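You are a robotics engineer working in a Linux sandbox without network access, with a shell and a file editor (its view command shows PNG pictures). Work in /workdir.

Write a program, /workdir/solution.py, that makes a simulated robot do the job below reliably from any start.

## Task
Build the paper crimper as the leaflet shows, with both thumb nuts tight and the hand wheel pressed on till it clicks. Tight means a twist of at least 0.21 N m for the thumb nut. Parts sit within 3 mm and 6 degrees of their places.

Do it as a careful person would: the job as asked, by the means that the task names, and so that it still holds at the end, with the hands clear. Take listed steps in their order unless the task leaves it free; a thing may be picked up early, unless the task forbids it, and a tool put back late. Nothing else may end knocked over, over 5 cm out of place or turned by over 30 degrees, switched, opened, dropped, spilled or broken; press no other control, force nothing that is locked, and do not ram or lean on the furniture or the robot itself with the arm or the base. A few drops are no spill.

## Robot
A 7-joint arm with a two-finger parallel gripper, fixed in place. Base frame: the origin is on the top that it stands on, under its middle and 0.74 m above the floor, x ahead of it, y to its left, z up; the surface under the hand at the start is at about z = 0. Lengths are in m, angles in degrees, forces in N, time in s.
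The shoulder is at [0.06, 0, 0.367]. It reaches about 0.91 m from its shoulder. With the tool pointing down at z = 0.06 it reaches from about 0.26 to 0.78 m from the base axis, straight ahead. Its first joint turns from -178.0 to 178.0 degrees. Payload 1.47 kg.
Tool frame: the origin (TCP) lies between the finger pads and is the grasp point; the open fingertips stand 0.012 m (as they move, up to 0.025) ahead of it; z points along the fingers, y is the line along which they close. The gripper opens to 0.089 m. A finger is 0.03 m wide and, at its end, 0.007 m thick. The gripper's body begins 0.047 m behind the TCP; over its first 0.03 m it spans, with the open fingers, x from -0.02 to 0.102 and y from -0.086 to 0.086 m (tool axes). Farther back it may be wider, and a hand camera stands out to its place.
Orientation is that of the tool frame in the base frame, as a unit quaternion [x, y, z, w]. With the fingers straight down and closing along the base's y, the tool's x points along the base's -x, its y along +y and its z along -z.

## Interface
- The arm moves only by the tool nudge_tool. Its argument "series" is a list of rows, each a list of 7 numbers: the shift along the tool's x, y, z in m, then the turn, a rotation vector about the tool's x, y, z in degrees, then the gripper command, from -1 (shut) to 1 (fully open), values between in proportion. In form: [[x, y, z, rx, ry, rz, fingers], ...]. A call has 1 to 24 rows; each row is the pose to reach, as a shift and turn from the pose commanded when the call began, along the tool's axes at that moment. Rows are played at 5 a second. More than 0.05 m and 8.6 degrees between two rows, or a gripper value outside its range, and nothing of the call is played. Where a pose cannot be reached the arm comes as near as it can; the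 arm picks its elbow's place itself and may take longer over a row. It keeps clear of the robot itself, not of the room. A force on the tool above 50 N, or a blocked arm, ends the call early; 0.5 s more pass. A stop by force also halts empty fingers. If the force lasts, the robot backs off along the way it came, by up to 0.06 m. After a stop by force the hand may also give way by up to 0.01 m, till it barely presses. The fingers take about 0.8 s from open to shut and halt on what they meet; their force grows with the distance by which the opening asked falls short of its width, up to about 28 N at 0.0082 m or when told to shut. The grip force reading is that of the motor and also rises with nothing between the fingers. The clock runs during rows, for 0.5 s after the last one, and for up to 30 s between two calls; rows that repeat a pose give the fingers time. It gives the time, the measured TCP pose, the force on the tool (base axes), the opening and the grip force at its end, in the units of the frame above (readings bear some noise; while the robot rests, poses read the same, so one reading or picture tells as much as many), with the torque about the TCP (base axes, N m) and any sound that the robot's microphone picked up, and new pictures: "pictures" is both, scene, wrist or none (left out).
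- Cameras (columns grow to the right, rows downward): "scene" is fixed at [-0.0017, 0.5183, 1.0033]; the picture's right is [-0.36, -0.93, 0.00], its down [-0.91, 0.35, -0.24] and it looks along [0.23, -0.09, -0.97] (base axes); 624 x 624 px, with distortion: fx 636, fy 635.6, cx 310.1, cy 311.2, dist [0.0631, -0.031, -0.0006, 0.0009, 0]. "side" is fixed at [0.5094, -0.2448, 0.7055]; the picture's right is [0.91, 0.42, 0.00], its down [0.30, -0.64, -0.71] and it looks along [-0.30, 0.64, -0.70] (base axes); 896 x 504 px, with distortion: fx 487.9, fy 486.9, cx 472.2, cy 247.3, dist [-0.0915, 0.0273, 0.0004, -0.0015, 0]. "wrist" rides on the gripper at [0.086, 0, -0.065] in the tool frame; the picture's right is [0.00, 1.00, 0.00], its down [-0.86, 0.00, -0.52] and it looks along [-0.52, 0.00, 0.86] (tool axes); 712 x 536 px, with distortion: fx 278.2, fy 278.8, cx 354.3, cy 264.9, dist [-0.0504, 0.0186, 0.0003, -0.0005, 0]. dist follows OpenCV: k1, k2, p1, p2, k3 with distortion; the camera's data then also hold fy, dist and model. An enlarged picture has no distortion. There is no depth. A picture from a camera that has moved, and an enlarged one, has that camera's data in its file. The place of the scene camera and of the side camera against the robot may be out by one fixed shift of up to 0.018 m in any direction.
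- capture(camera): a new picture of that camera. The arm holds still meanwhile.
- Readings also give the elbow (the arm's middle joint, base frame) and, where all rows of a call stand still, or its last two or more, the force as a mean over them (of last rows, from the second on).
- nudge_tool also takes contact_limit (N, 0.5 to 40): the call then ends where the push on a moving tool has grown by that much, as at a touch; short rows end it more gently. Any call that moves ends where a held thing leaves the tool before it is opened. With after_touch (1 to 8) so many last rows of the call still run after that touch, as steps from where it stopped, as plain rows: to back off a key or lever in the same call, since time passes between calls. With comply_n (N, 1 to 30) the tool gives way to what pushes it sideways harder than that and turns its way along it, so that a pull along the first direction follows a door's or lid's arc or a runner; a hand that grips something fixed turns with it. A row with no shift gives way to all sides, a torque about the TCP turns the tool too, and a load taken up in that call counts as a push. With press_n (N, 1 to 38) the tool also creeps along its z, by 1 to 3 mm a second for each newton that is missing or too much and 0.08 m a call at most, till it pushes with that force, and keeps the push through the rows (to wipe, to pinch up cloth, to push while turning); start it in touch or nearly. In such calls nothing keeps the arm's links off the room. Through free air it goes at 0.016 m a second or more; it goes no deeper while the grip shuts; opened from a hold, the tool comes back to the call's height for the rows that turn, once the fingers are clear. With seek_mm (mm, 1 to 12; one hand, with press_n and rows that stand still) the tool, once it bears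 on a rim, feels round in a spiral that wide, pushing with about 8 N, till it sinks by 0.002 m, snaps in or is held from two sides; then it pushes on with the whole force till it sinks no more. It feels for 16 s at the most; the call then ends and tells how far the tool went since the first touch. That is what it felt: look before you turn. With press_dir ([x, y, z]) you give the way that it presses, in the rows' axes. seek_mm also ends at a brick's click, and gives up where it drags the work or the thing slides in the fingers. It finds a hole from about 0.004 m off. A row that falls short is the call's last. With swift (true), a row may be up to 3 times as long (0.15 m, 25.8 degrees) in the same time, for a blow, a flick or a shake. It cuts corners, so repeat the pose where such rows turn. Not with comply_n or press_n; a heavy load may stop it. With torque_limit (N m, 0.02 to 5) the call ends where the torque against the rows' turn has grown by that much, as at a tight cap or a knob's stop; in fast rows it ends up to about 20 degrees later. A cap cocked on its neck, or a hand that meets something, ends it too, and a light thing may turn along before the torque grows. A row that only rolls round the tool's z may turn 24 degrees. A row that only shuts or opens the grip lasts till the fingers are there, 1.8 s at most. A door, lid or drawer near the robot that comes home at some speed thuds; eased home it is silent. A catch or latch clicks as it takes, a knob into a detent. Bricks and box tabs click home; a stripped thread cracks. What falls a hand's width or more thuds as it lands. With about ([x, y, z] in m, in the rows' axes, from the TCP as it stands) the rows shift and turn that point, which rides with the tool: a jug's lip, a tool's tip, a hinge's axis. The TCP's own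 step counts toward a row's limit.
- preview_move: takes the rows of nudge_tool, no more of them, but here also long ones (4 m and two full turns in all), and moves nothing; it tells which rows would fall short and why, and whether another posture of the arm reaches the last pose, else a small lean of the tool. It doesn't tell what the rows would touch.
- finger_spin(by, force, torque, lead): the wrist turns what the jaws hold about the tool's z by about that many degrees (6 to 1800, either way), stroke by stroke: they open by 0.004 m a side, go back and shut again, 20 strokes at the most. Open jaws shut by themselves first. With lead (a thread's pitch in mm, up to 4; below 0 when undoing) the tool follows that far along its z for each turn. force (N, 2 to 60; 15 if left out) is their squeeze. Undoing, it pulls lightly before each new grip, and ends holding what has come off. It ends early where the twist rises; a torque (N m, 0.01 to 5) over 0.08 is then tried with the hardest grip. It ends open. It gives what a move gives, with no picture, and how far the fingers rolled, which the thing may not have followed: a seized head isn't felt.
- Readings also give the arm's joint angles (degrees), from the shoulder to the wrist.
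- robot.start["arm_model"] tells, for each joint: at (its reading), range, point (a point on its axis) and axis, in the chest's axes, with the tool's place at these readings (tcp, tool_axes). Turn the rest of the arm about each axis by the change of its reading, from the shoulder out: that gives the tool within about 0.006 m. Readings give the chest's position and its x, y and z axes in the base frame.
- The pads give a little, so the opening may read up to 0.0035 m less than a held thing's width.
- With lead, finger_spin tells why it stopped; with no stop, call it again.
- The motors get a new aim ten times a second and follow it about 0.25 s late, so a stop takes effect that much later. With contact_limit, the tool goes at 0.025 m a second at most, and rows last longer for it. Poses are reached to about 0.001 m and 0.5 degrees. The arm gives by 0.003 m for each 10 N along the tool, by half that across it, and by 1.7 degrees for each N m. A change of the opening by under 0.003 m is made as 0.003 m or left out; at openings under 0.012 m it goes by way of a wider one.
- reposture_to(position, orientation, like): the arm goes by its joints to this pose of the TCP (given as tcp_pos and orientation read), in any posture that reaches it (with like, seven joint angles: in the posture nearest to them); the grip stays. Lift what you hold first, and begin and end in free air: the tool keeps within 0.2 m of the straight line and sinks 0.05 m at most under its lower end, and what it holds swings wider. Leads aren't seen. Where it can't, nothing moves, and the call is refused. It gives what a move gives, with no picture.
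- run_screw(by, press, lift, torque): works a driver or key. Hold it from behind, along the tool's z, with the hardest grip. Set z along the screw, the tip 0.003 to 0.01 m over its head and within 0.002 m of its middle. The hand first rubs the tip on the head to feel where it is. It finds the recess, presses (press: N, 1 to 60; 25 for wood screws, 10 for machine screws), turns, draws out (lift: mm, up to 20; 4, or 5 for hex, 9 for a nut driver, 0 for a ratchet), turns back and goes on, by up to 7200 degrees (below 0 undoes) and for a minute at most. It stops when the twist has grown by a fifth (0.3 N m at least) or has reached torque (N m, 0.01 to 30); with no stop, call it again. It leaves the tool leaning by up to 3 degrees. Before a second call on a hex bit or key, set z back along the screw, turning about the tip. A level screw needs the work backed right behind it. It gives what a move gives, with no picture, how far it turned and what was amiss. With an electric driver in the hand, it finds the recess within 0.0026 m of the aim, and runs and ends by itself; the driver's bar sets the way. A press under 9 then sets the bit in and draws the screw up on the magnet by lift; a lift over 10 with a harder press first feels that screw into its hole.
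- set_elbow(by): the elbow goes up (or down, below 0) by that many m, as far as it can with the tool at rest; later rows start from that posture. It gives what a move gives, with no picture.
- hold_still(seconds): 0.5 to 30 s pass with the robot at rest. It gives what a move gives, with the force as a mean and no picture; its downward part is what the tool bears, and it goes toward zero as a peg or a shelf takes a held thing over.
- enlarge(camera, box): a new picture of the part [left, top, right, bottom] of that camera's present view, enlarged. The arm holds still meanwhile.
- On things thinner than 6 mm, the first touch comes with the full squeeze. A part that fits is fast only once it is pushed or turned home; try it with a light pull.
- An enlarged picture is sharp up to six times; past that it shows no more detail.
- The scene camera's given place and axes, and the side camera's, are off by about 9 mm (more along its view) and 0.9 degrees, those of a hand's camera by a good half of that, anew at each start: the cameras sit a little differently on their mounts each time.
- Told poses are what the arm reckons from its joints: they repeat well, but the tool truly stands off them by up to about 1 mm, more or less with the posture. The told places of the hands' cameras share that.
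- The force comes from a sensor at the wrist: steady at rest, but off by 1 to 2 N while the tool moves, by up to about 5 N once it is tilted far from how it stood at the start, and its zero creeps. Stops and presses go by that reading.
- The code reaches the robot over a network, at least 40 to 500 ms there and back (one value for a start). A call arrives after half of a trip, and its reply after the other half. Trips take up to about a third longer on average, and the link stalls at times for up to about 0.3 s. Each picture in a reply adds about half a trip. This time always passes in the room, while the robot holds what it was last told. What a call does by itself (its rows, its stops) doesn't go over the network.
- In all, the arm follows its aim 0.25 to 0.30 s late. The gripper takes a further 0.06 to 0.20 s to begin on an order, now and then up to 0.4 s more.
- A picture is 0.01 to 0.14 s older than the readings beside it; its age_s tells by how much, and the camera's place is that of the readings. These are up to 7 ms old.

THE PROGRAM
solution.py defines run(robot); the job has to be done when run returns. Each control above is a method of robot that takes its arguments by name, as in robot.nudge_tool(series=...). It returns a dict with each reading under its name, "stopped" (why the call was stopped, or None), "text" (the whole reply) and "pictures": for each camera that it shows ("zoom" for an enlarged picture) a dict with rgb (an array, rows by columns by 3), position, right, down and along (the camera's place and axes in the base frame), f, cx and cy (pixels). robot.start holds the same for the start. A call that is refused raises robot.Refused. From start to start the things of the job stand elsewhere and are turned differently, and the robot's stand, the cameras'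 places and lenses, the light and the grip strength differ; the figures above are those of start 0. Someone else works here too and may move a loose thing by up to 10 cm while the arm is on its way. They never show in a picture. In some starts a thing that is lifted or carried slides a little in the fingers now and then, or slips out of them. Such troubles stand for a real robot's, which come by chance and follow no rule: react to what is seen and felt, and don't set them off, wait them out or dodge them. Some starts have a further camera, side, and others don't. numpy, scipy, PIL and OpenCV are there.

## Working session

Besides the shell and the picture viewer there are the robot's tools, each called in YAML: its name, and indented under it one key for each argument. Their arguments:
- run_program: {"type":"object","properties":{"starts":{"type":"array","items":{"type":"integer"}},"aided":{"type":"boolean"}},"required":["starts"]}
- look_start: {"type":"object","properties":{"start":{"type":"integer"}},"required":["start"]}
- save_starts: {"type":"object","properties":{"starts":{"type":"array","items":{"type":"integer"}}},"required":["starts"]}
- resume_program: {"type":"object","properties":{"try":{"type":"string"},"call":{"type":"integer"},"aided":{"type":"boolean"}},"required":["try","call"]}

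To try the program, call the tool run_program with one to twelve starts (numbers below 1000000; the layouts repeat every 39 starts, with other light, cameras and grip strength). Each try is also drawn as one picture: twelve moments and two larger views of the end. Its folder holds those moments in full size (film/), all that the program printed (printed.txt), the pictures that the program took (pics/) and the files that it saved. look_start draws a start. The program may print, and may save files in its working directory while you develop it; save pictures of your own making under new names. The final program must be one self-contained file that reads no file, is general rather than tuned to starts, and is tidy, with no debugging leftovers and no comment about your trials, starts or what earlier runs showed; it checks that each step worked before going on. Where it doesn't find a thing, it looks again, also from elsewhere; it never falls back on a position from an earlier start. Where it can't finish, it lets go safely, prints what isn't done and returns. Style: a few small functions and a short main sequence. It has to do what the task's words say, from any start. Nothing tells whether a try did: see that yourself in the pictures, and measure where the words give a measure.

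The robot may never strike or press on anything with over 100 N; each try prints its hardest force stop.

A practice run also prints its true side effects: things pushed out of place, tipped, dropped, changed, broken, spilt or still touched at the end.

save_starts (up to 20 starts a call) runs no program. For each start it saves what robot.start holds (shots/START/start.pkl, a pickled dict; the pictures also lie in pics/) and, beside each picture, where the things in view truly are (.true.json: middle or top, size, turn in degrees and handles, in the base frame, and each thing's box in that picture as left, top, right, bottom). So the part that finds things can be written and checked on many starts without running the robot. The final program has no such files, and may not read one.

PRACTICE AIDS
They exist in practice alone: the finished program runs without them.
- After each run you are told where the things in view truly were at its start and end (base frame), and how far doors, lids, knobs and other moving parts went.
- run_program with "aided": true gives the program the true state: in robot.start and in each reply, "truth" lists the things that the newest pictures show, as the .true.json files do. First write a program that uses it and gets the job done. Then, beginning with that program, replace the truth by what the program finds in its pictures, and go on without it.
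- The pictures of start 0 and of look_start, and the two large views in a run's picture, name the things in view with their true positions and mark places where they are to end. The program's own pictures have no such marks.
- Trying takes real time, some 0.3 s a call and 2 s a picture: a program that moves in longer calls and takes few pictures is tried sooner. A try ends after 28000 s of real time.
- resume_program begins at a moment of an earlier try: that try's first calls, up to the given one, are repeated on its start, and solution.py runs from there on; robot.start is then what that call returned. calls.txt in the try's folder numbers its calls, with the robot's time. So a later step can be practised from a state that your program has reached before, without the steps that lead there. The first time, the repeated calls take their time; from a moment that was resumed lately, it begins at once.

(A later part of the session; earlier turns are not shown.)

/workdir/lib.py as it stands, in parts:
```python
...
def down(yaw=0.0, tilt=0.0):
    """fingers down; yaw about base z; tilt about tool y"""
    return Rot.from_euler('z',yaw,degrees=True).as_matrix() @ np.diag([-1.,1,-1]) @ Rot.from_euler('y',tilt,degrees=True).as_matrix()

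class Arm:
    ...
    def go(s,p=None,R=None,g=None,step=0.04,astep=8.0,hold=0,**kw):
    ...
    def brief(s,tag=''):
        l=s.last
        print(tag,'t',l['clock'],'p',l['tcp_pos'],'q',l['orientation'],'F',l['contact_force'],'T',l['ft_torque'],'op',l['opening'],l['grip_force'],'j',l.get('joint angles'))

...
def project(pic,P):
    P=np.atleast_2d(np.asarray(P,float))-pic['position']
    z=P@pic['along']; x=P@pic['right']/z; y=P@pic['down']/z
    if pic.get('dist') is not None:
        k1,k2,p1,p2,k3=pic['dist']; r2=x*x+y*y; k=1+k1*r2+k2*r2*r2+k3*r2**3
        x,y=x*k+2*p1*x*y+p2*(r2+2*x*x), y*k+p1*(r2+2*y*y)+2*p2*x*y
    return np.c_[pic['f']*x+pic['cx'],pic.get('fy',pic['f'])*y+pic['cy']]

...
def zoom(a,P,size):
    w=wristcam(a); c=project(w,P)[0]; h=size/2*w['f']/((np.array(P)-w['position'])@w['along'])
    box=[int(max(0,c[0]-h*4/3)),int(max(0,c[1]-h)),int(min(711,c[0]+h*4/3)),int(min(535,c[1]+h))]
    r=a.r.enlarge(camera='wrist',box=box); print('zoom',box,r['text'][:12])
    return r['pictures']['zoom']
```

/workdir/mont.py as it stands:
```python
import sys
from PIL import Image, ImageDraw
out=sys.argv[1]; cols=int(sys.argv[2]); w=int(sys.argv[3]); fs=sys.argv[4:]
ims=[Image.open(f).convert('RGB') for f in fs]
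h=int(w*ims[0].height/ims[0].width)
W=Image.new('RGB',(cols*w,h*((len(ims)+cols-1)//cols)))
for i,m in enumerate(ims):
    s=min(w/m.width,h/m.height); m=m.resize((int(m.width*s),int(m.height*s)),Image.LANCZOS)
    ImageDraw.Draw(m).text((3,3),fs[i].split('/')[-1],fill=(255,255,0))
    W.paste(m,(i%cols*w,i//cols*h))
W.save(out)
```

View /workdir/pics/a.png

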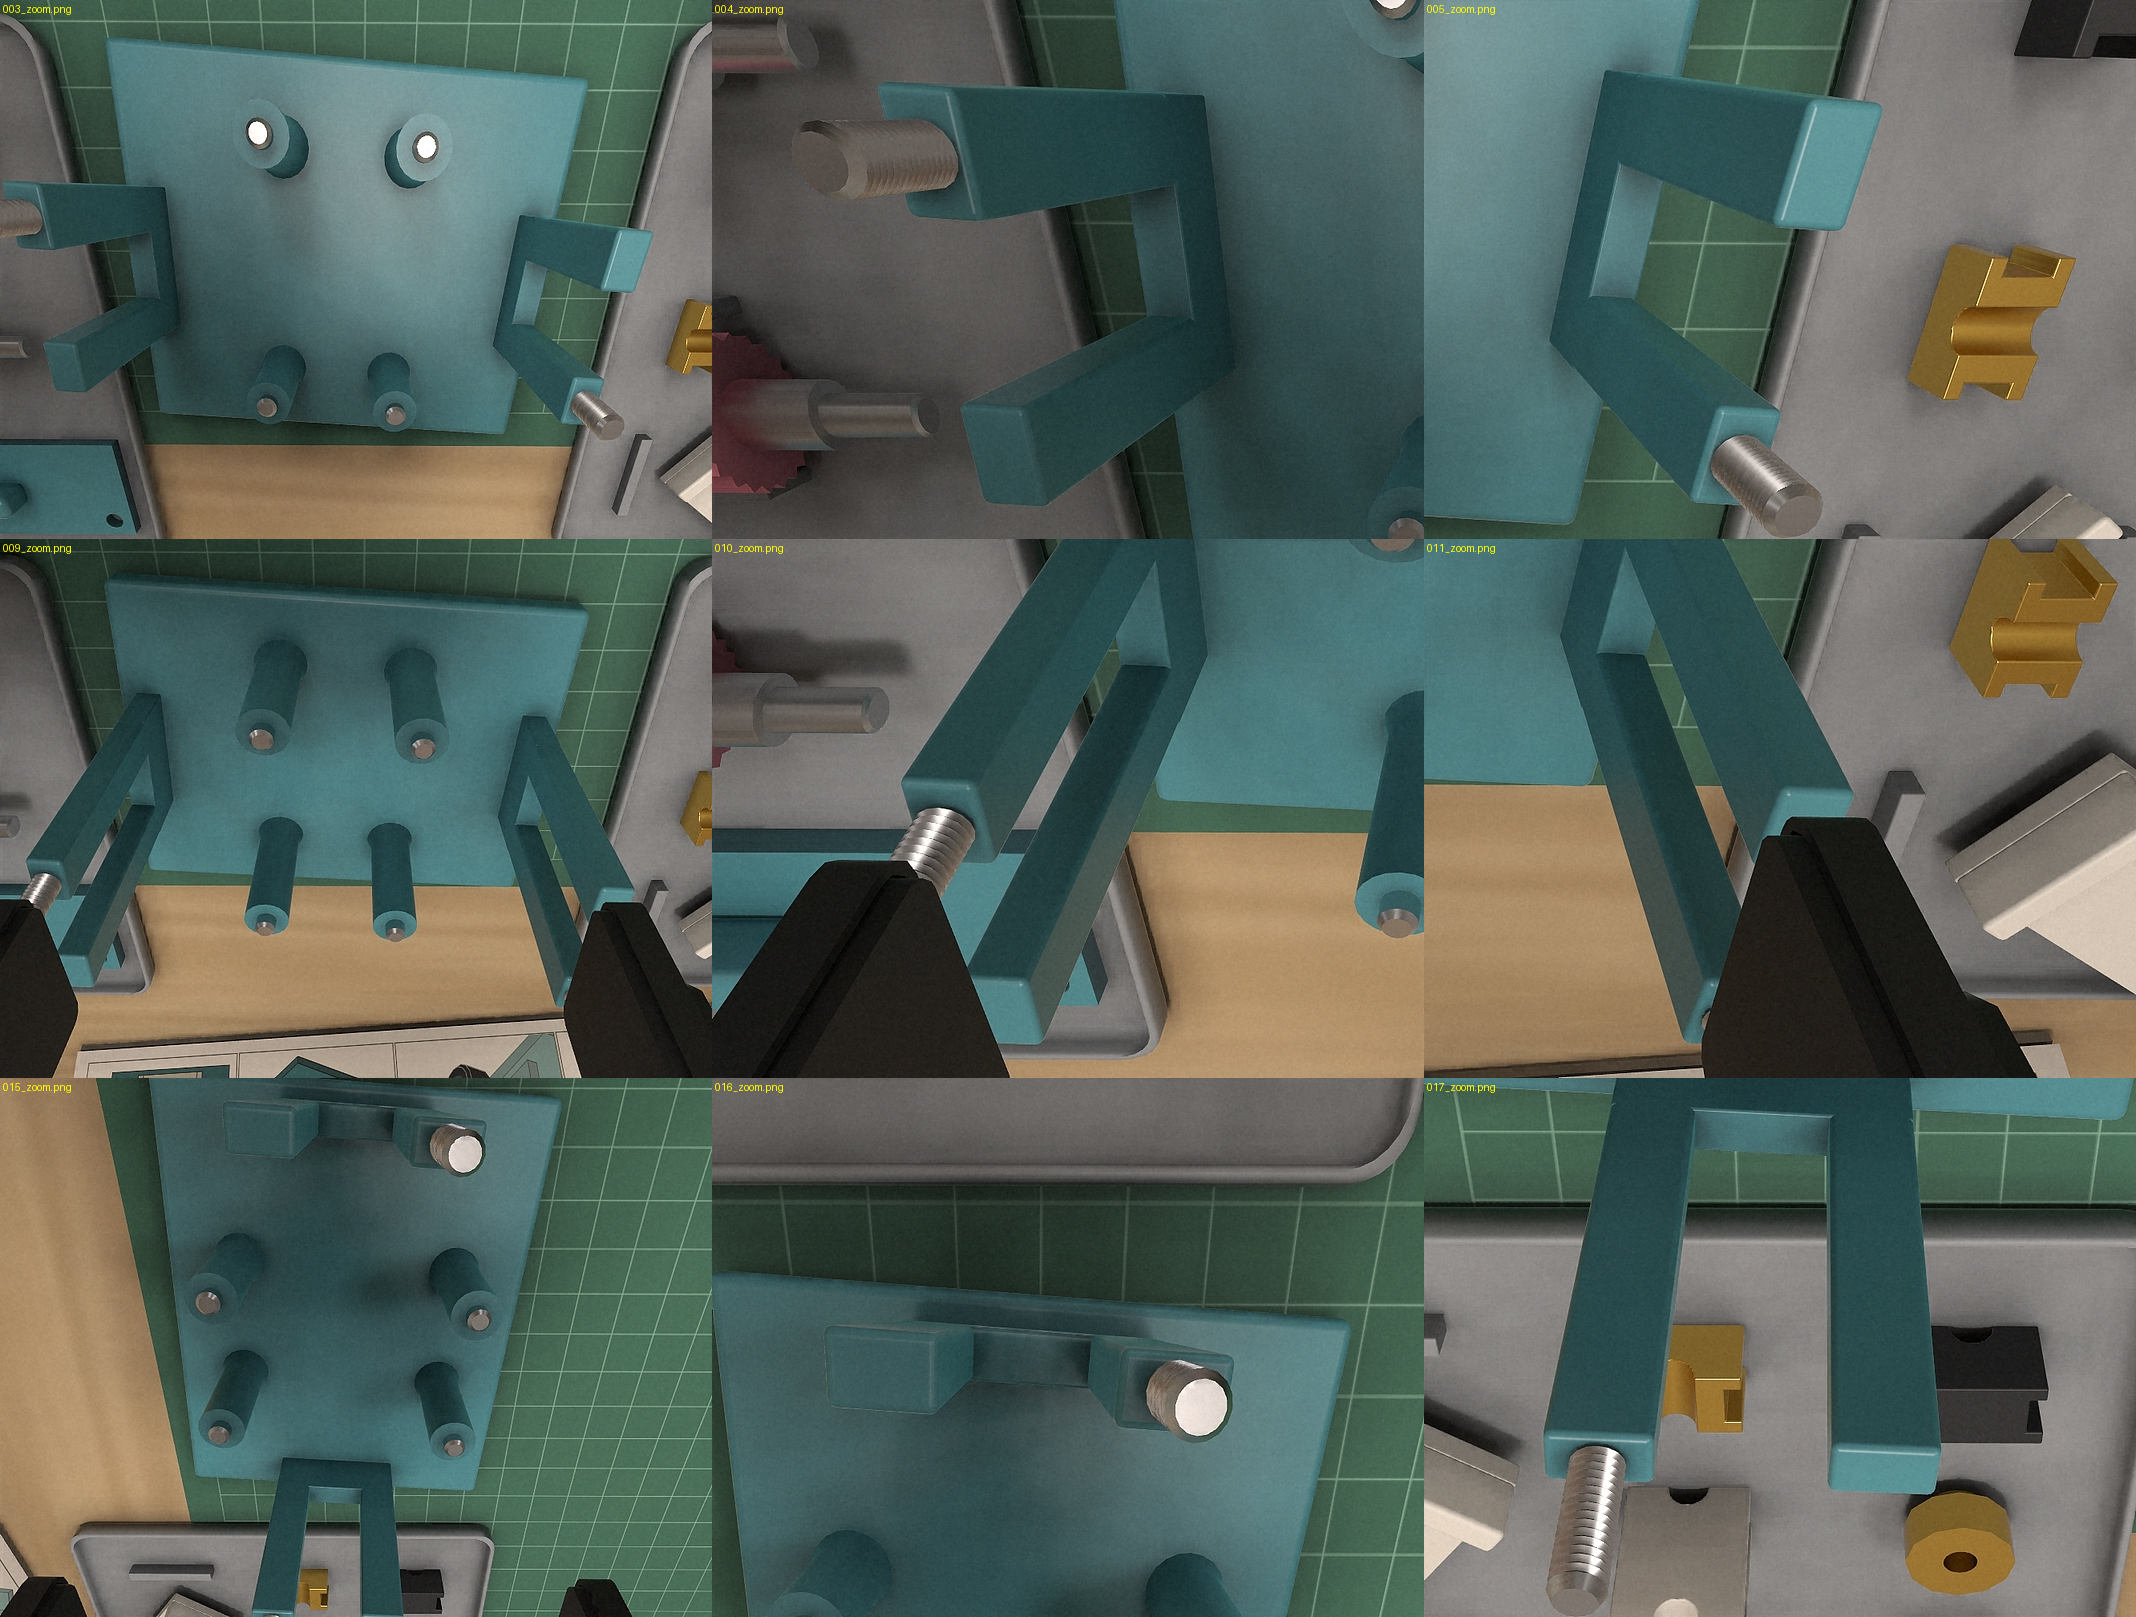

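View /workdir/pics/b.png

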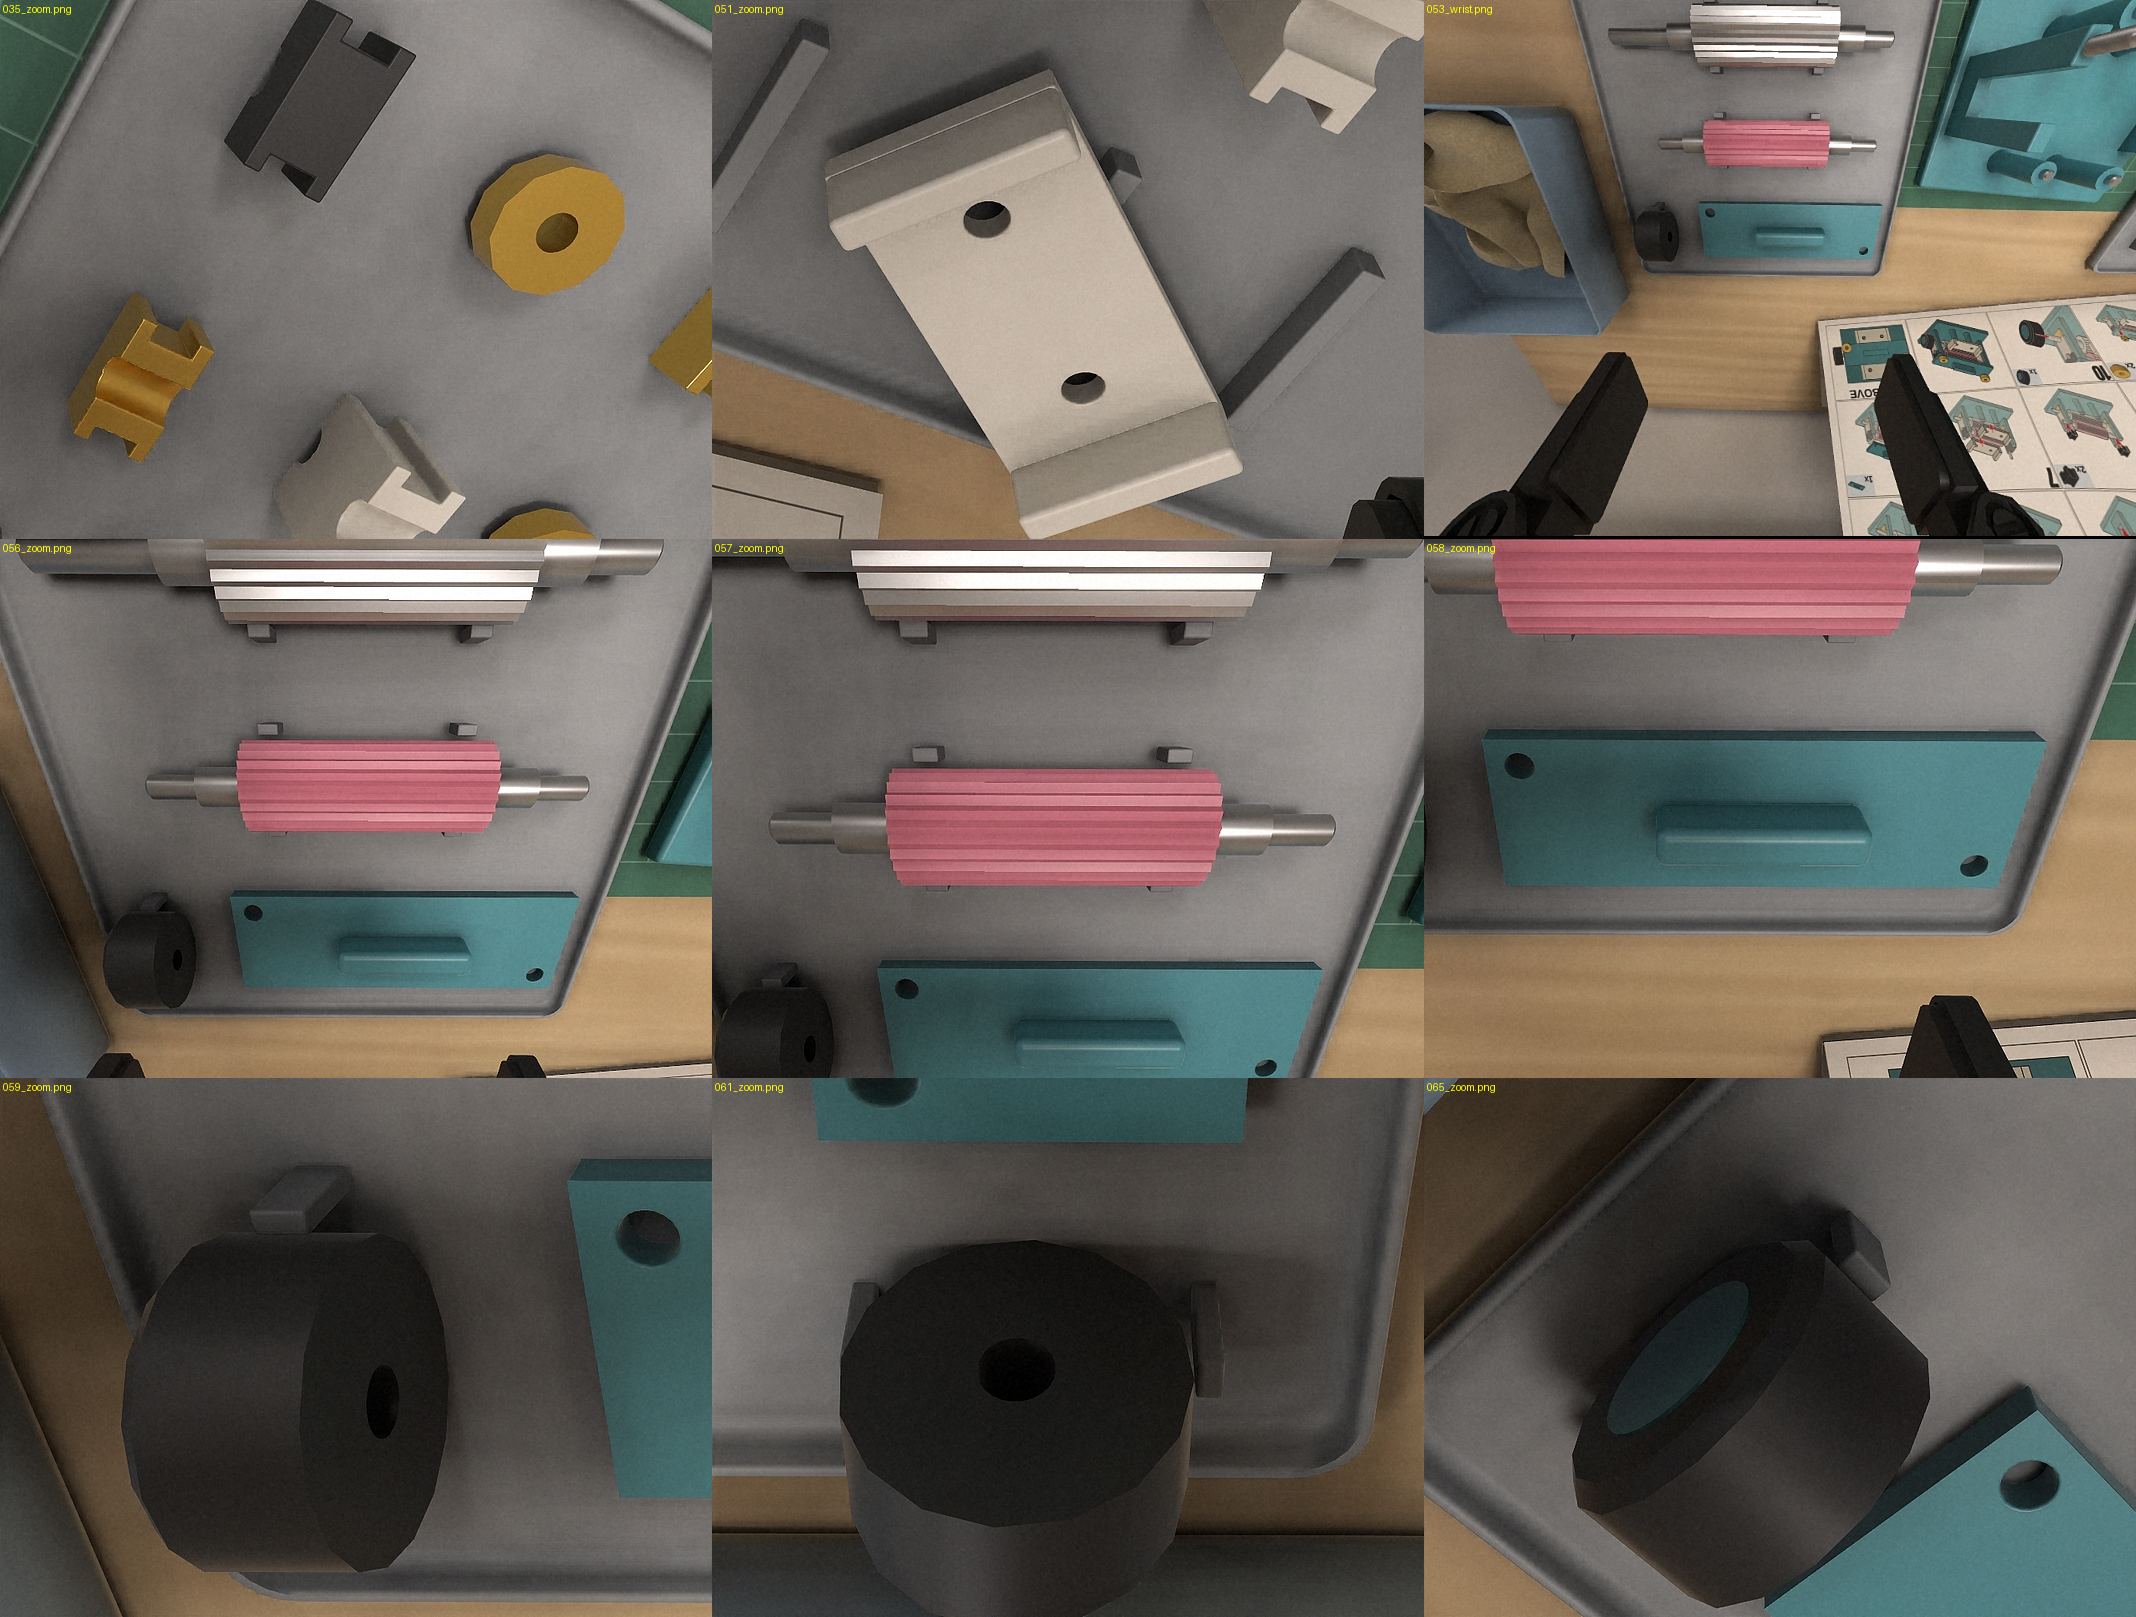

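```bash
cd /workdir; python3 -c "
import pickle,numpy as np
from scipy.spatial.transform import Rotation as Rot
np.set_printoptions(precision=4,suppress=True,linewidth=200)
for s in range(40):
    d=pickle.load(open(f'shots/{s}/start.pkl','rb')); w=d['pictures']['wrist']
    R=Rot.from_quat(d['orientation']).as_matrix()
    print(s,R.T@(w['position']-d['tcp_pos']),R.T@w['right'],R.T@w['along'],w['f'],w['cx'],w['cy'],w['dist'][:2],np.round(d['joint angles']).astype(int))
"; python3 mont.py pics/a.png 5 420 $(for s in 0 1 2 3 4 5 6 7 8 9 10 11 12 13 14 15 16 17 18 31; do echo shots/$s/pics/000_wrist.png; done)
```

```text
0 [ 0.0869  0.001  -0.0655] [0.0009 1.     0.0014] [-0.5169 -0.0008  0.856 ] 278.2 354.3 264.9 [-0.0504  0.0186] [ 91   3   5 115   0  62 -84]
1 [ 0.0854  0.0004 -0.0654] [-0.0013  1.      0.001 ] [-0.5188 -0.0016  0.8549] 278.2 354.3 264.9 [-0.0504  0.0186] [  66  -14    6  137    2   56 -109]
2 [ 0.0856  0.0001 -0.0654] [ 0.0018  1.     -0.0004] [-0.5175  0.0012  0.8557] 278.2 354.3 264.9 [-0.0504  0.0186] [ 86   5   5 110   0  65 -89]
3 [ 0.0856  0.0003 -0.0654] [0.0026 1.     0.0011] [-0.5178  0.0004  0.8555] 278.2 354.3 264.9 [-0.0504  0.0186] [  41    3    6  109    0   68 -133]
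4 [ 0.0858  0.0002 -0.065 ] [-0.0006  1.      0.0014] [-0.5186 -0.0016  0.8551] 278.2 354.3 264.9 [-0.0504  0.0186] [ 87   9   7 117  -2  54 -85]
5 [ 0.0857 -0.0007 -0.0653] [-0.0009  1.     -0.0007] [-0.5186  0.0001  0.8551] 278.2 354.3 264.9 [-0.0504  0.0186] [109  15   6 105  -2  61 -64]
6 [ 0.0853  0.0001 -0.0657] [ 0.0005  1.     -0.0006] [-0.5173  0.0007  0.8558] 278.2 354.3 264.9 [-0.0504  0.0186] [  52   -8  -25  130   -4   58 -150]
7 [ 0.0873 -0.0001 -0.0654] [0.0012 1.     0.0014] [-0.5164 -0.0005  0.8563] 278.2 354.3 264.9 [-0.0504  0.0186] [  72  -28  -45  137  -21   65 -140]
8 [ 0.0858 -0.0007 -0.0655] [-0.0002  1.     -0.0009] [-0.5169  0.0006  0.8561] 278.2 354.3 264.9 [-0.0504  0.0186] [  56  -35  -24  146  -15   68 -138]
9 [ 0.0867 -0.0008 -0.0654] [ 0.      1.     -0.0005] [-0.5163  0.0004  0.8565] 278.2 354.3 264.9 [-0.0504  0.0186] [ 76  -9   6 131   1  58 -99]
10 [ 0.0851 -0.0002 -0.0655] [-0.0009  1.     -0.0008] [-0.5173  0.0002  0.8558] 278.2 354.3 264.9 [-0.0504  0.0186] [ 78   5   6 106   0  68 -96]
11 [ 0.0855  0.0009 -0.0658] [0.0007 1.     0.0001] [-0.517   0.0002  0.856 ] 278.2 354.3 264.9 [-0.0504  0.0186] [  52    8    6  115   -1   57 -122]
12 [ 0.0872  0.     -0.0653] [-0.0002  1.     -0.0004] [-0.5172  0.0003  0.8559] 278.2 354.3 264.9 [-0.0504  0.0186] [  50  -21    7  134    3   66 -125]
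13 [ 0.0869 -0.0002 -0.0655] [ 0.0017  1.     -0.0008] [-0.517   0.0014  0.8559] 278.2 354.3 264.9 [-0.0504  0.0186] [  35    2    7  110    0   67 -138]
14 [ 0.0858  0.0004 -0.0653] [-0.0016  1.     -0.0012] [-0.5167  0.0002  0.8562] 278.2 354.3 264.9 [-0.0504  0.0186] [  71  -19    6  141    2   58 -104]
15 [ 0.0869 -0.0008 -0.0655] [ 0.0013  1.     -0.0006] [-0.5181  0.0012  0.8554] 278.2 354.3 264.9 [-0.0504  0.0186] [  44  -24    7  135    3   69 -130]
16 [ 0.0865 -0.0007 -0.0656] [-0.0011  1.      0.0003] [-0.5174 -0.0008  0.8558] 278.2 354.3 264.9 [-0.0504  0.0186] [  61   -5    6  130    1   55 -114]
17 [ 0.0853  0.0003 -0.0654] [0.0015 1.     0.0001] [-0.5175  0.0007  0.8557] 278.2 354.3 264.9 [-0.0504  0.0186] [  41  -17    0  145    0   52 -139]
18 [ 0.0868  0.0009 -0.0657] [-0.0002  1.     -0.0004] [-0.5168  0.0002  0.8561] 278.2 354.3 264.9 [-0.0504  0.0186] [  94  -28  -68  132  -30   62 -136]
19 [ 0.086  -0.0006 -0.0657] [0.0006 1.     0.0006] [-0.5178 -0.0003  0.8556] 278.2 354.3 264.9 [-0.0504  0.0186] [  43   -6    6  136    1   50 -132]
20 [ 0.0871 -0.0005 -0.0655] [-0.0004  1.     -0.0003] [-0.5172  0.      0.8559] 278.2 354.3 264.9 [-0.0504  0.0186] [  74  -15  -47  132  -12   59 -145]
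21 [ 0.087  -0.0004 -0.0656] [-0.0008  1.      0.0018] [-0.5159 -0.002   0.8567] 278.2 354.3 264.9 [-0.0504  0.0186] [ 90   0   6 124   0  56 -84]
22 [ 0.0856  0.0008 -0.0653] [0.0002 1.     0.001 ] [-0.5163 -0.0008  0.8564] 278.2 354.3 264.9 [-0.0504  0.0186] [104  -4   8 131   1  53 -68]
23 [ 0.0869  0.0001 -0.0654] [-0.0009  1.      0.0006] [-0.5174 -0.0009  0.8557] 278.2 354.3 264.9 [-0.0504  0.0186] [ 97  -3   6 130   0  53 -78]
24 [ 0.0869  0.0008 -0.0656] [-0.0011  1.      0.001 ] [-0.5174 -0.0013  0.8557] 278.2 354.3 264.9 [-0.0504  0.0186] [105  -1   6 128   0  53 -69]
25 [ 0.0856  0.0002 -0.0653] [ 0.0009  1.     -0.0007] [-0.5175  0.001   0.8557] 278.2 354.3 264.9 [-0.0504  0.0186] [  45  -25    7  138    3   67 -130]
26 [ 0.0863 -0.001  -0.0654] [0.0022 1.     0.0007] [-0.5197  0.0006  0.8544] 278.2 354.3 264.9 [-0.0504  0.0186] [ 88 -13   6 128   2  65 -86]
27 [ 0.0858  0.0008 -0.0655] [0.0012 1.     0.003 ] [-0.5173 -0.0019  0.8558] 278.2 354.3 264.9 [-0.0504  0.0186] [ 86   4   6 121   0  55 -88]
28 [ 0.0857 -0.0003 -0.0653] [0.0008 1.     0.0008] [-0.5178 -0.0002  0.8555] 278.2 354.3 264.9 [-0.0504  0.0186] [  52   -1    6  117    0   63 -122]
29 [ 0.0854  0.0003 -0.0656] [-0.0005  1.      0.0021] [-0.5164 -0.0021  0.8563] 278.2 354.3 264.9 [-0.0504  0.0186] [  73    6    6  112   -1   62 -101]
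30 [ 0.0855  0.     -0.0654] [-0.0009  1.      0.0006] [-0.5154 -0.001   0.857 ] 278.2 354.3 264.9 [-0.0504  0.0186] [  14    3   14  122   -1   55 -151]
31 [ 0.0868 -0.0005 -0.0654] [-0.0007  1.      0.0004] [-0.5166 -0.0007  0.8563] 278.2 354.3 264.9 [-0.0504  0.0186] [  49    0    6  123    0   57 -126]
32 [ 0.0873 -0.0001 -0.0653] [0.0005 1.     0.0021] [-0.5172 -0.0016  0.8559] 278.2 354.3 264.9 [-0.0504  0.0186] [  64   -3    8  115    0   68 -109]
33 [ 0.0869 -0.0001 -0.0653] [0.0018 1.     0.0001] [-0.5177  0.0008  0.8556] 278.2 354.3 264.9 [-0.0504  0.0186] [  58   -6    7  132    1   54 -115]
34 [ 0.0872 -0.0002 -0.0655] [-0.001   1.      0.0008] [-0.5176 -0.0013  0.8556] 278.2 354.3 264.9 [-0.0504  0.0186] [   9    6   17  120   -2   54 -153]
35 [ 0.0868  0.0011 -0.0653] [0.002  1.     0.0008] [-0.5173  0.0003  0.8559] 278.2 354.3 264.9 [-0.0504  0.0186] [ 75  -8   6 121   1  67 -99]
36 [ 0.0852  0.0003 -0.0657] [0.0006 1.     0.0011] [-0.5175 -0.0006  0.8557] 278.2 354.3 264.9 [-0.0504  0.0186] [  45  -11  -11  127   -2   64 -145]
37 [ 0.0855  0.     -0.0653] [-0.0015  1.     -0.0003] [-0.5173 -0.0005  0.8558] 278.2 354.3 264.9 [-0.0504  0.0186] [  68  -30  -42  148  -23   58 -138]
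38 [ 0.0869  0.0011 -0.0652] [0.0014 1.     0.0005] [-0.5177  0.0004  0.8556] 278.2 354.3 264.9 [-0.0504  0.0186] [ 75   0   6 116   0  63 -99]
39 [ 0.0857  0.0005 -0.0654] [-0.0002  1.     -0.0018] [-0.5176  0.0014  0.8557] 278.2 354.3 264.9 [-0.0504  0.0186] [  64  -15    7  140    2   54 -110]
```

View /workdir/pics/a.png

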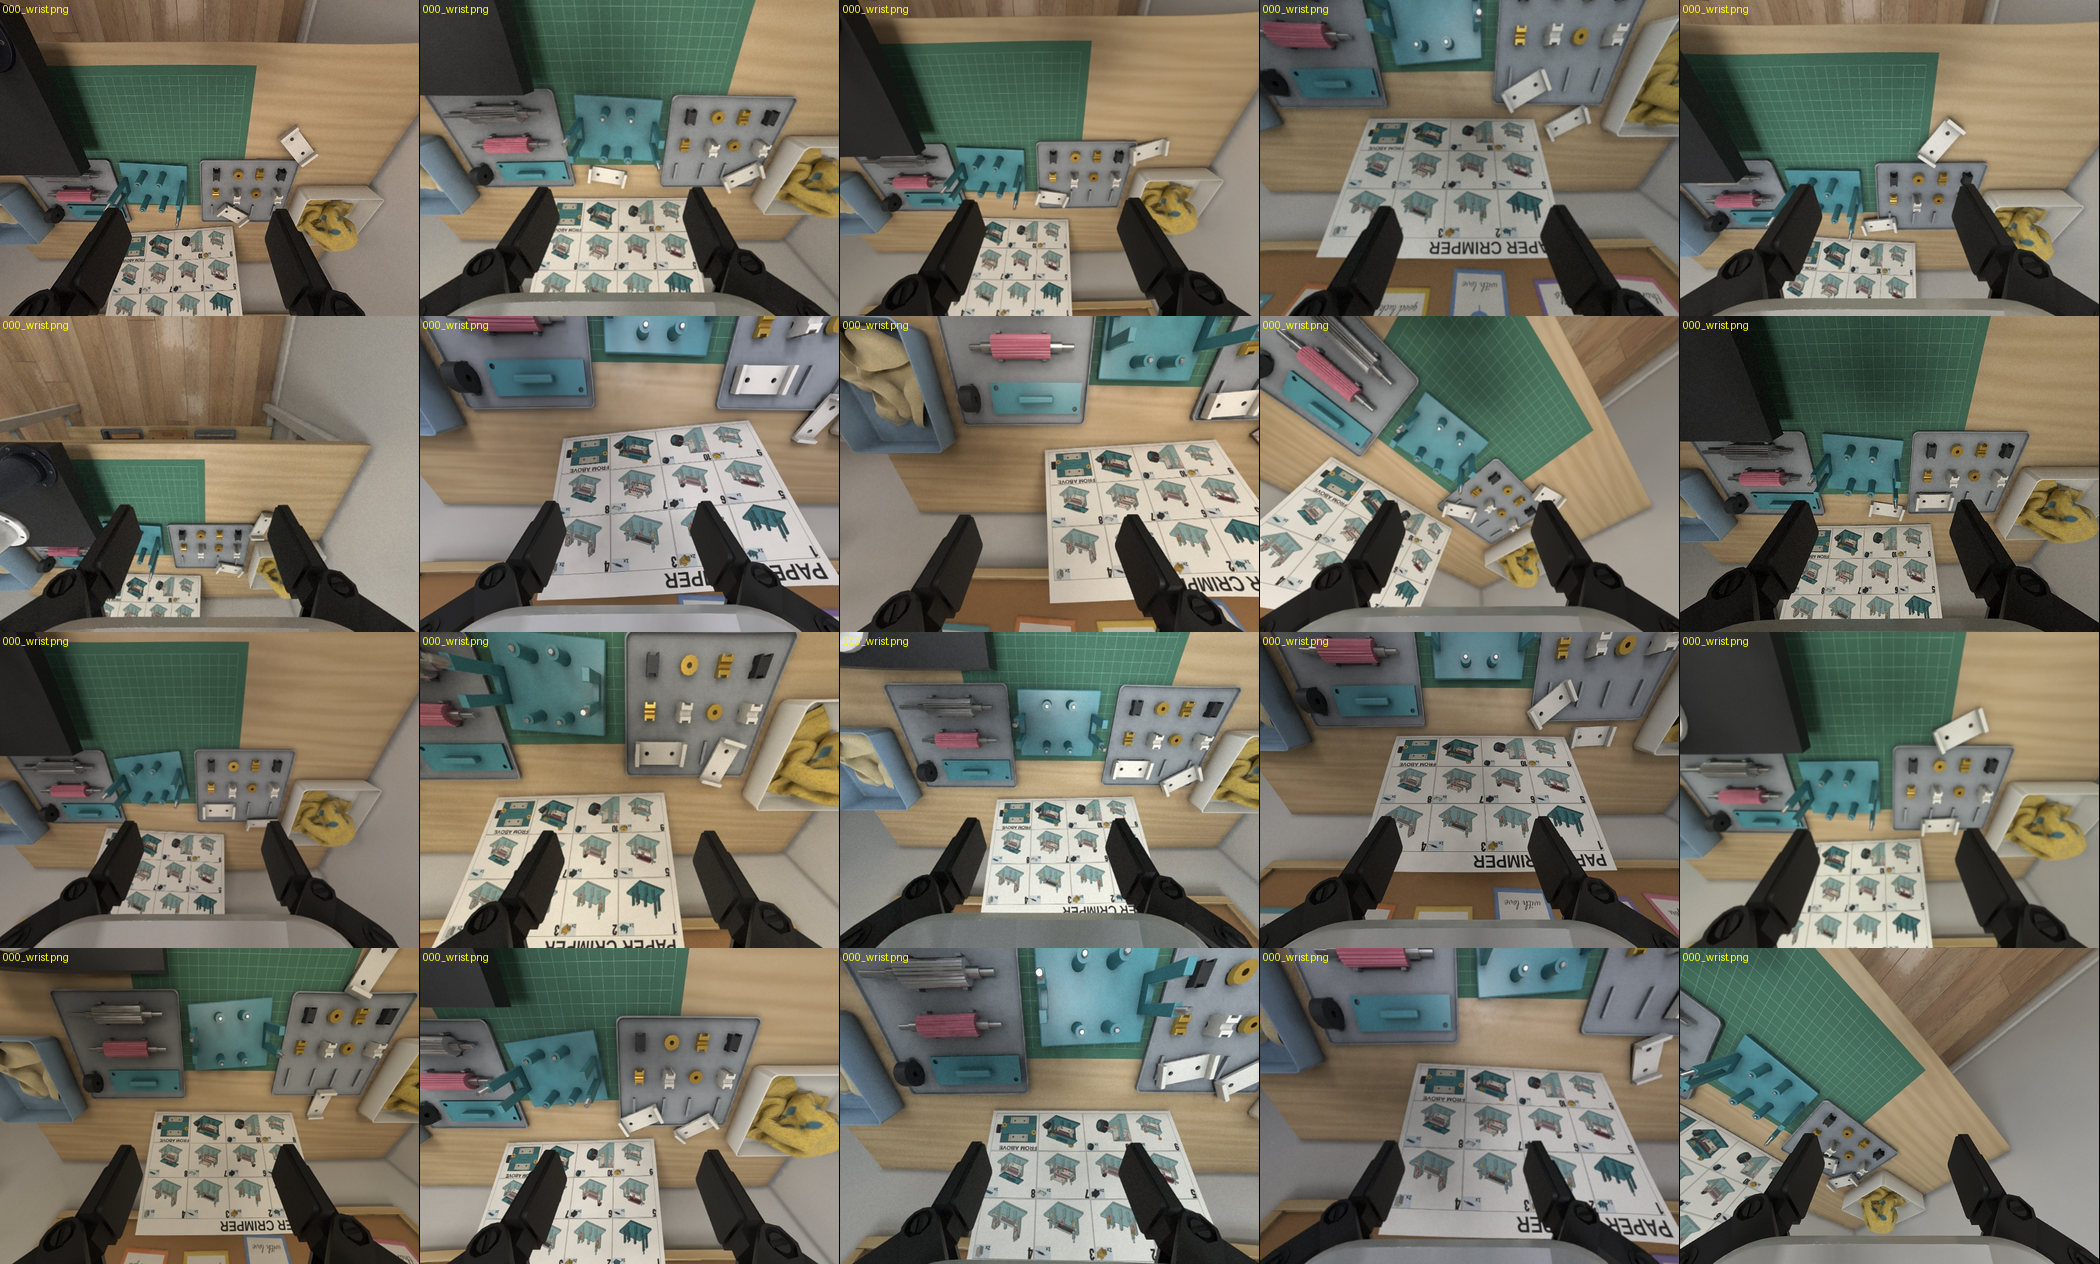

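```bash
cd /workdir; cat > devlog.py <<'E'

class Logged:
    """dev only: records every call"""
    def __init__(s,robot):
        s._r=robot; s.start=robot.start; s.Refused=robot.Refused; s.log=[]; s.n=0
    def __getattr__(s,name):
        f=getattr(s._r,name)
        def call(**kw):
            r=f(**kw); s.n+=1
            e={k:v for k,v in r.items() if k!='pictures'}
            e['call']=name; e['n']=s.n; e['args']=kw
            e['pictures']={c:{k:(v if k!='rgb' else cv2.imencode('.png',v)[1]) for k,v in p.items()} for c,p in (r.get('pictures') or {}).items()}
            with open('log.pkl','ab') as fh: pickle.dump(e,fh)
            return r
        return call
E
cat lib.py devlog.py > solution.py; cat >> solution.py <<'E'

def run(robot):
    robot=Logged(robot)
    a=Arm(robot)
    F=np.array([0.242,0.335,0.0]); Rf=Rot.from_euler('z',-94,degrees=True).as_matrix()
    f=lambda *p: F+Rf@np.array(p)
    yaw0=0
    def mv(p,yaw,tilt=0,**kw):
        nonlocal yaw0
        if abs(yaw-yaw0)>100: a.go(None,down((yaw+yaw0)/2))
        yaw0=yaw
        a.go(p,down(yaw,tilt),**kw); a.go(p,down(yaw,tilt),pictures='wrist'); a.brief()
    for yaw,tilt,p in [(0,0,[0.27,0.335,0.24]),(0,-15,[0.16,0.335,0.19]),(-45,0,[0.242,0.335,0.22]),(-90,0,[0.242,0.335,0.22]),(-90,-15,[0.242,0.42,0.19]),(-135,0,[0.242,0.335,0.22]),(-180,0,[0.22,0.335,0.24]),(-180,15,[0.242,0.335,0.22]),(-225,0,[0.242,0.335,0.22]),(-270,0,[0.242,0.335,0.22])]:
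        mv(p,yaw,tilt)
        zoom(a,f(0,0,0.06),0.2)
        zoom(a,f(0.08,0,0.08),0.1)
        zoom(a,f(-0.08,0,0.08),0.1)
    mv([0.242,0.45,0.22],-180)
    for yaw,p in [(-180,[0.235,0.54,0.11]),(-135,[0.235,0.54,0.11]),(-90,[0.235,0.57,0.11]),(-45,[0.235,0.54,0.11]),(0,[0.235,0.54,0.11])]:
        mv(p,yaw)
        for q in [[0.27,0.51,0.012],[0.27,0.57,0.022],[0.2,0.51,0.013],[0.2,0.57,0.012]]: zoom(a,q,0.05)
    for yaw in [0,-90,-180]:
        mv([0.34,0.568,0.13],yaw); zoom(a,[0.359,0.568,0.022],0.11)
    mv([0.3,0.5,0.22],-90)
    mv([0.3,0.1,0.22],-90)
    for yaw,p in [(-60,[0.30,0.08,0.16]),(-90,[0.30,0.08,0.16]),(-180,[0.28,0.08,0.16]),(-270,[0.30,0.06,0.16])]:
        mv(p,yaw)
        zoom(a,[0.201,0.084,0.022],0.18);zoom(a,[0.274,0.095,0.022],0.18);zoom(a,[0.36,0.117,0.022],0.18);zoom(a,[0.358,-0.014,0.029],0.08)
    # gripper from outside
    side=robot.start['pictures']['side']
    for yaw,g in [(-245,1),(-245,-0.5),(-155,-0.5),(-155,1)]:
        mv([0.36,0.1,0.40],yaw,g=g,hold=5)
        c=project(side,a.p+[0,0,0.07])[0]; print(c)
        robot.enlarge(camera='side',box=[int(c[0]-200),max(0,int(c[1]-130)),int(c[0]+200),int(c[1]+130)])
E
```

```text
(no output)
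```

run_program:
  starts: [0]
  aided: true

```text
start 0: the program ran to its end; ended at 120 s after 131 calls; force stops 0; side effects: none; picture: runs/007_start0/film.png
truly, at the start (base frame, m): crimper frame middle [0.242, 0.335, 0.065], turned -94.0 degrees; brass saddle middle [0.2, 0.63, 0.012], turned -90.0 degrees; brass saddle middle [0.27, 0.51, 0.012], turned -90.0 degrees; white spacer middle [0.27, 0.69, 0.022], turned -90.0 degrees; white spacer middle [0.27, 0.57, 0.022], turned -90.0 degrees; black keeper middle [0.2, 0.51, 0.013], turned -90.0 degrees; black keeper middle [0.2, 0.69, 0.013], turned -90.0 degrees; drive roller middle [0.201, 0.084, 0.022], turned 180.0 degrees; top roller middle [0.274, 0.095, 0.022], turned 180.0 degrees; feed table middle [0.359, 0.568, 0.022], turned 54.0 degrees; feed table middle [0.112, 0.712, 0.017], turned 45.0 degrees; crimper bridge middle [0.36, 0.117, 0.018], turned -90.0 degrees; thumb nut middle [0.27, 0.63, 0.012], turned 180.0 degrees; thumb nut middle [0.2, 0.57, 0.012], turned 180.0 degrees; hand wheel middle [0.358, -0.014, 0.029], turned 180.0 degrees; bearing tray middle [0.28, 0.6, 0.006], turned -90.0 degrees
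truly, at the end (base frame, m): crimper frame middle [0.242, 0.335, 0.065], turned -94.0 degrees; brass saddle middle [0.2, 0.63, 0.012], turned -90.0 degrees; brass saddle middle [0.27, 0.51, 0.012], turned -90.0 degrees; white spacer middle [0.27, 0.69, 0.022], turned -90.0 degrees; white spacer middle [0.27, 0.57, 0.022], turned -90.0 degrees; black keeper middle [0.2, 0.51, 0.013], turned -90.0 degrees; black keeper middle [0.2, 0.69, 0.013], turned -90.0 degrees; drive roller middle [0.201, 0.084, 0.022], turned 180.0 degrees; top roller middle [0.274, 0.095, 0.022], turned 180.0 degrees; feed table middle [0.359, 0.568, 0.022], turned 54.0 degrees; feed table middle [0.112, 0.712, 0.017], turned 45.0 degrees; crimper bridge middle [0.36, 0.117, 0.018], turned -90.0 degrees; thumb nut middle [0.27, 0.63, 0.012], turned 180.0 degrees; thumb nut middle [0.2, 0.57, 0.012], turned 180.0 degrees; hand wheel middle [0.358, -0.014, 0.029], turned 180.0 degrees; roller tray middle [0.285, 0.087, 0.01], turned -90.0 degrees
01, 0.0] op 0.0887 0.1 j [58.3, 45.2, 6.9, 85.1, -6.0, 49.8, 66.9]
zoom [243, 133, 466, 300] 3.14 times; 
 t 80.9 p [0.2995, 0.5008, 0.2201] q [0.708, 0.706, 0.0, -0.002] F [0.0, 0.0, 0.2] T [-0.01, -0.01, 0.0] op 0.0887 0.1 j [40.3, 25.1, 27.2, 105.1, -13.8, 53.0, -16.3]
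 t 84.9 p [0.2999, 0.0997, 0.2198] q [0.705, 0.71, -0.002, 0.004] F [0.0, 0.0, 0.1] T [-0.01, -0.01, -0.01] op 0.0887 0.1 j [17.6, -34.5, 6.0, 166.4, 3.8, 48.0, -70.4]
 t 87.5 p [0.3006, 0.0803, 0.1598] q [0.501, 0.866, 0.0, 0.001] F [0.0, -0.2, 0.0] T [0.03, -0.01, 0.0] op 0.0887 0.1 j [20.9, -23.6, -3.0, 171.7, -2.4, 31.8, -99.7]
zoom [57, 23, 407, 286] 1.97 times; 
zoom [169, 69, 496, 314] 2.11 times; 
zoom [289, 106, 597, 337] 2.24 times; 
zoom [301, 292, 412, 374] 6.36 times; 
 t 91.3 p [0.3001, 0.0802, 0.1605] q [0.707, 0.708, 0.001, 0.002] F [-0.1, -0.1, 0.0] T [0.01, -0.03, 0.0] op 0.0887 0.1 j [16.2, -24.1, 3.0, 171.9, 2.1, 32.0, -72.9]
zoom [72, 104, 381, 336] 2.23 times; 
zoom [160, 87, 477, 325] 2.18 times; 
zoom [269, 52, 603, 302] 2.06 times; 
zoom [358, 277, 471, 363] 6.18 times; 
 t 96.7 p [0.2796, 0.081, 0.1601] q [1.0, 0.001, 0.0, 0.001] F [-0.1, 0.0, 0.1] T [0.0, -0.03, 0.01] op 0.0887 0.0 j [3.0, -30.6, 23.7, 174.7, 20.5, 35.5, 6.6]
zoom [221, 206, 479, 400] 2.71 times; 
zoom [185, 118, 487, 344] 2.30 times; 
zoom [109, 0, 487, 251] 1.82 times; 
zoom [417, 50, 590, 179] 3.92 times; 
 t 102.0 p [0.3003, 0.06, 0.1599] q [-0.707, 0.707, 0.0, -0.002] F [0.0, -0.1, 0.1] T [0.01, -0.02, 0.0] op 0.0887 0.0 j [-17.0, -29.8, 39.8, 171.2, 31.6, 37.0, 82.7]
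zoom [327, 143, 616, 360] 2.38 times; 
zoom [243, 157, 525, 369] 2.48 times; 
zoom [152, 183, 421, 386] 2.59 times; 
zoom [177, 58, 348, 185] 4.03 times; 
 t 107.3 p [0.3606, 0.1004, 0.4001] q [0.845, -0.535, 0.001, 0.0] F [-0.1, -0.1, 0.0] T [0.01, -0.02, 0.0] op 0.0887 0.0 j [-13.7, -35.9, 24.4, 133.7, 14.1, 79.9, 68.6]
[484.29360069 137.8684655 ]
 t 110.6 p [0.3603, 0.1005, 0.4002] q [0.843, -0.538, -0.001, 0.0] F [-0.1, 0.0, -0.1] T [0.0, -0.04, 0.0] op 0.0217 0.0 j [-13.8, -35.7, 24.4, 133.6, 14.2, 80.1, 69.0]
[484.03304886 137.64043766]
 t 116.1 p [0.3599, 0.099, 0.4005] q [0.977, 0.215, 0.003, 0.002] F [-0.1, 0.0, -0.1] T [0.0, -0.02, 0.01] op 0.0217 0.1 j [7.4, -32.8, 8.5, 134.4, 4.5, 77.8, -11.1]
[482.94271445 138.06913275]
 t 119.3 p [0.3604, 0.1004, 0.4004] q [0.976, 0.218, -0.001, -0.001] F [0.0, 0.0, -0.1] T [0.01, -0.02, 0.01] op 0.0887 0.1 j [7.5, -32.2, 8.4, 133.9, 4.7, 78.3, -11.5]
[484.0937046  137.52782296]
```

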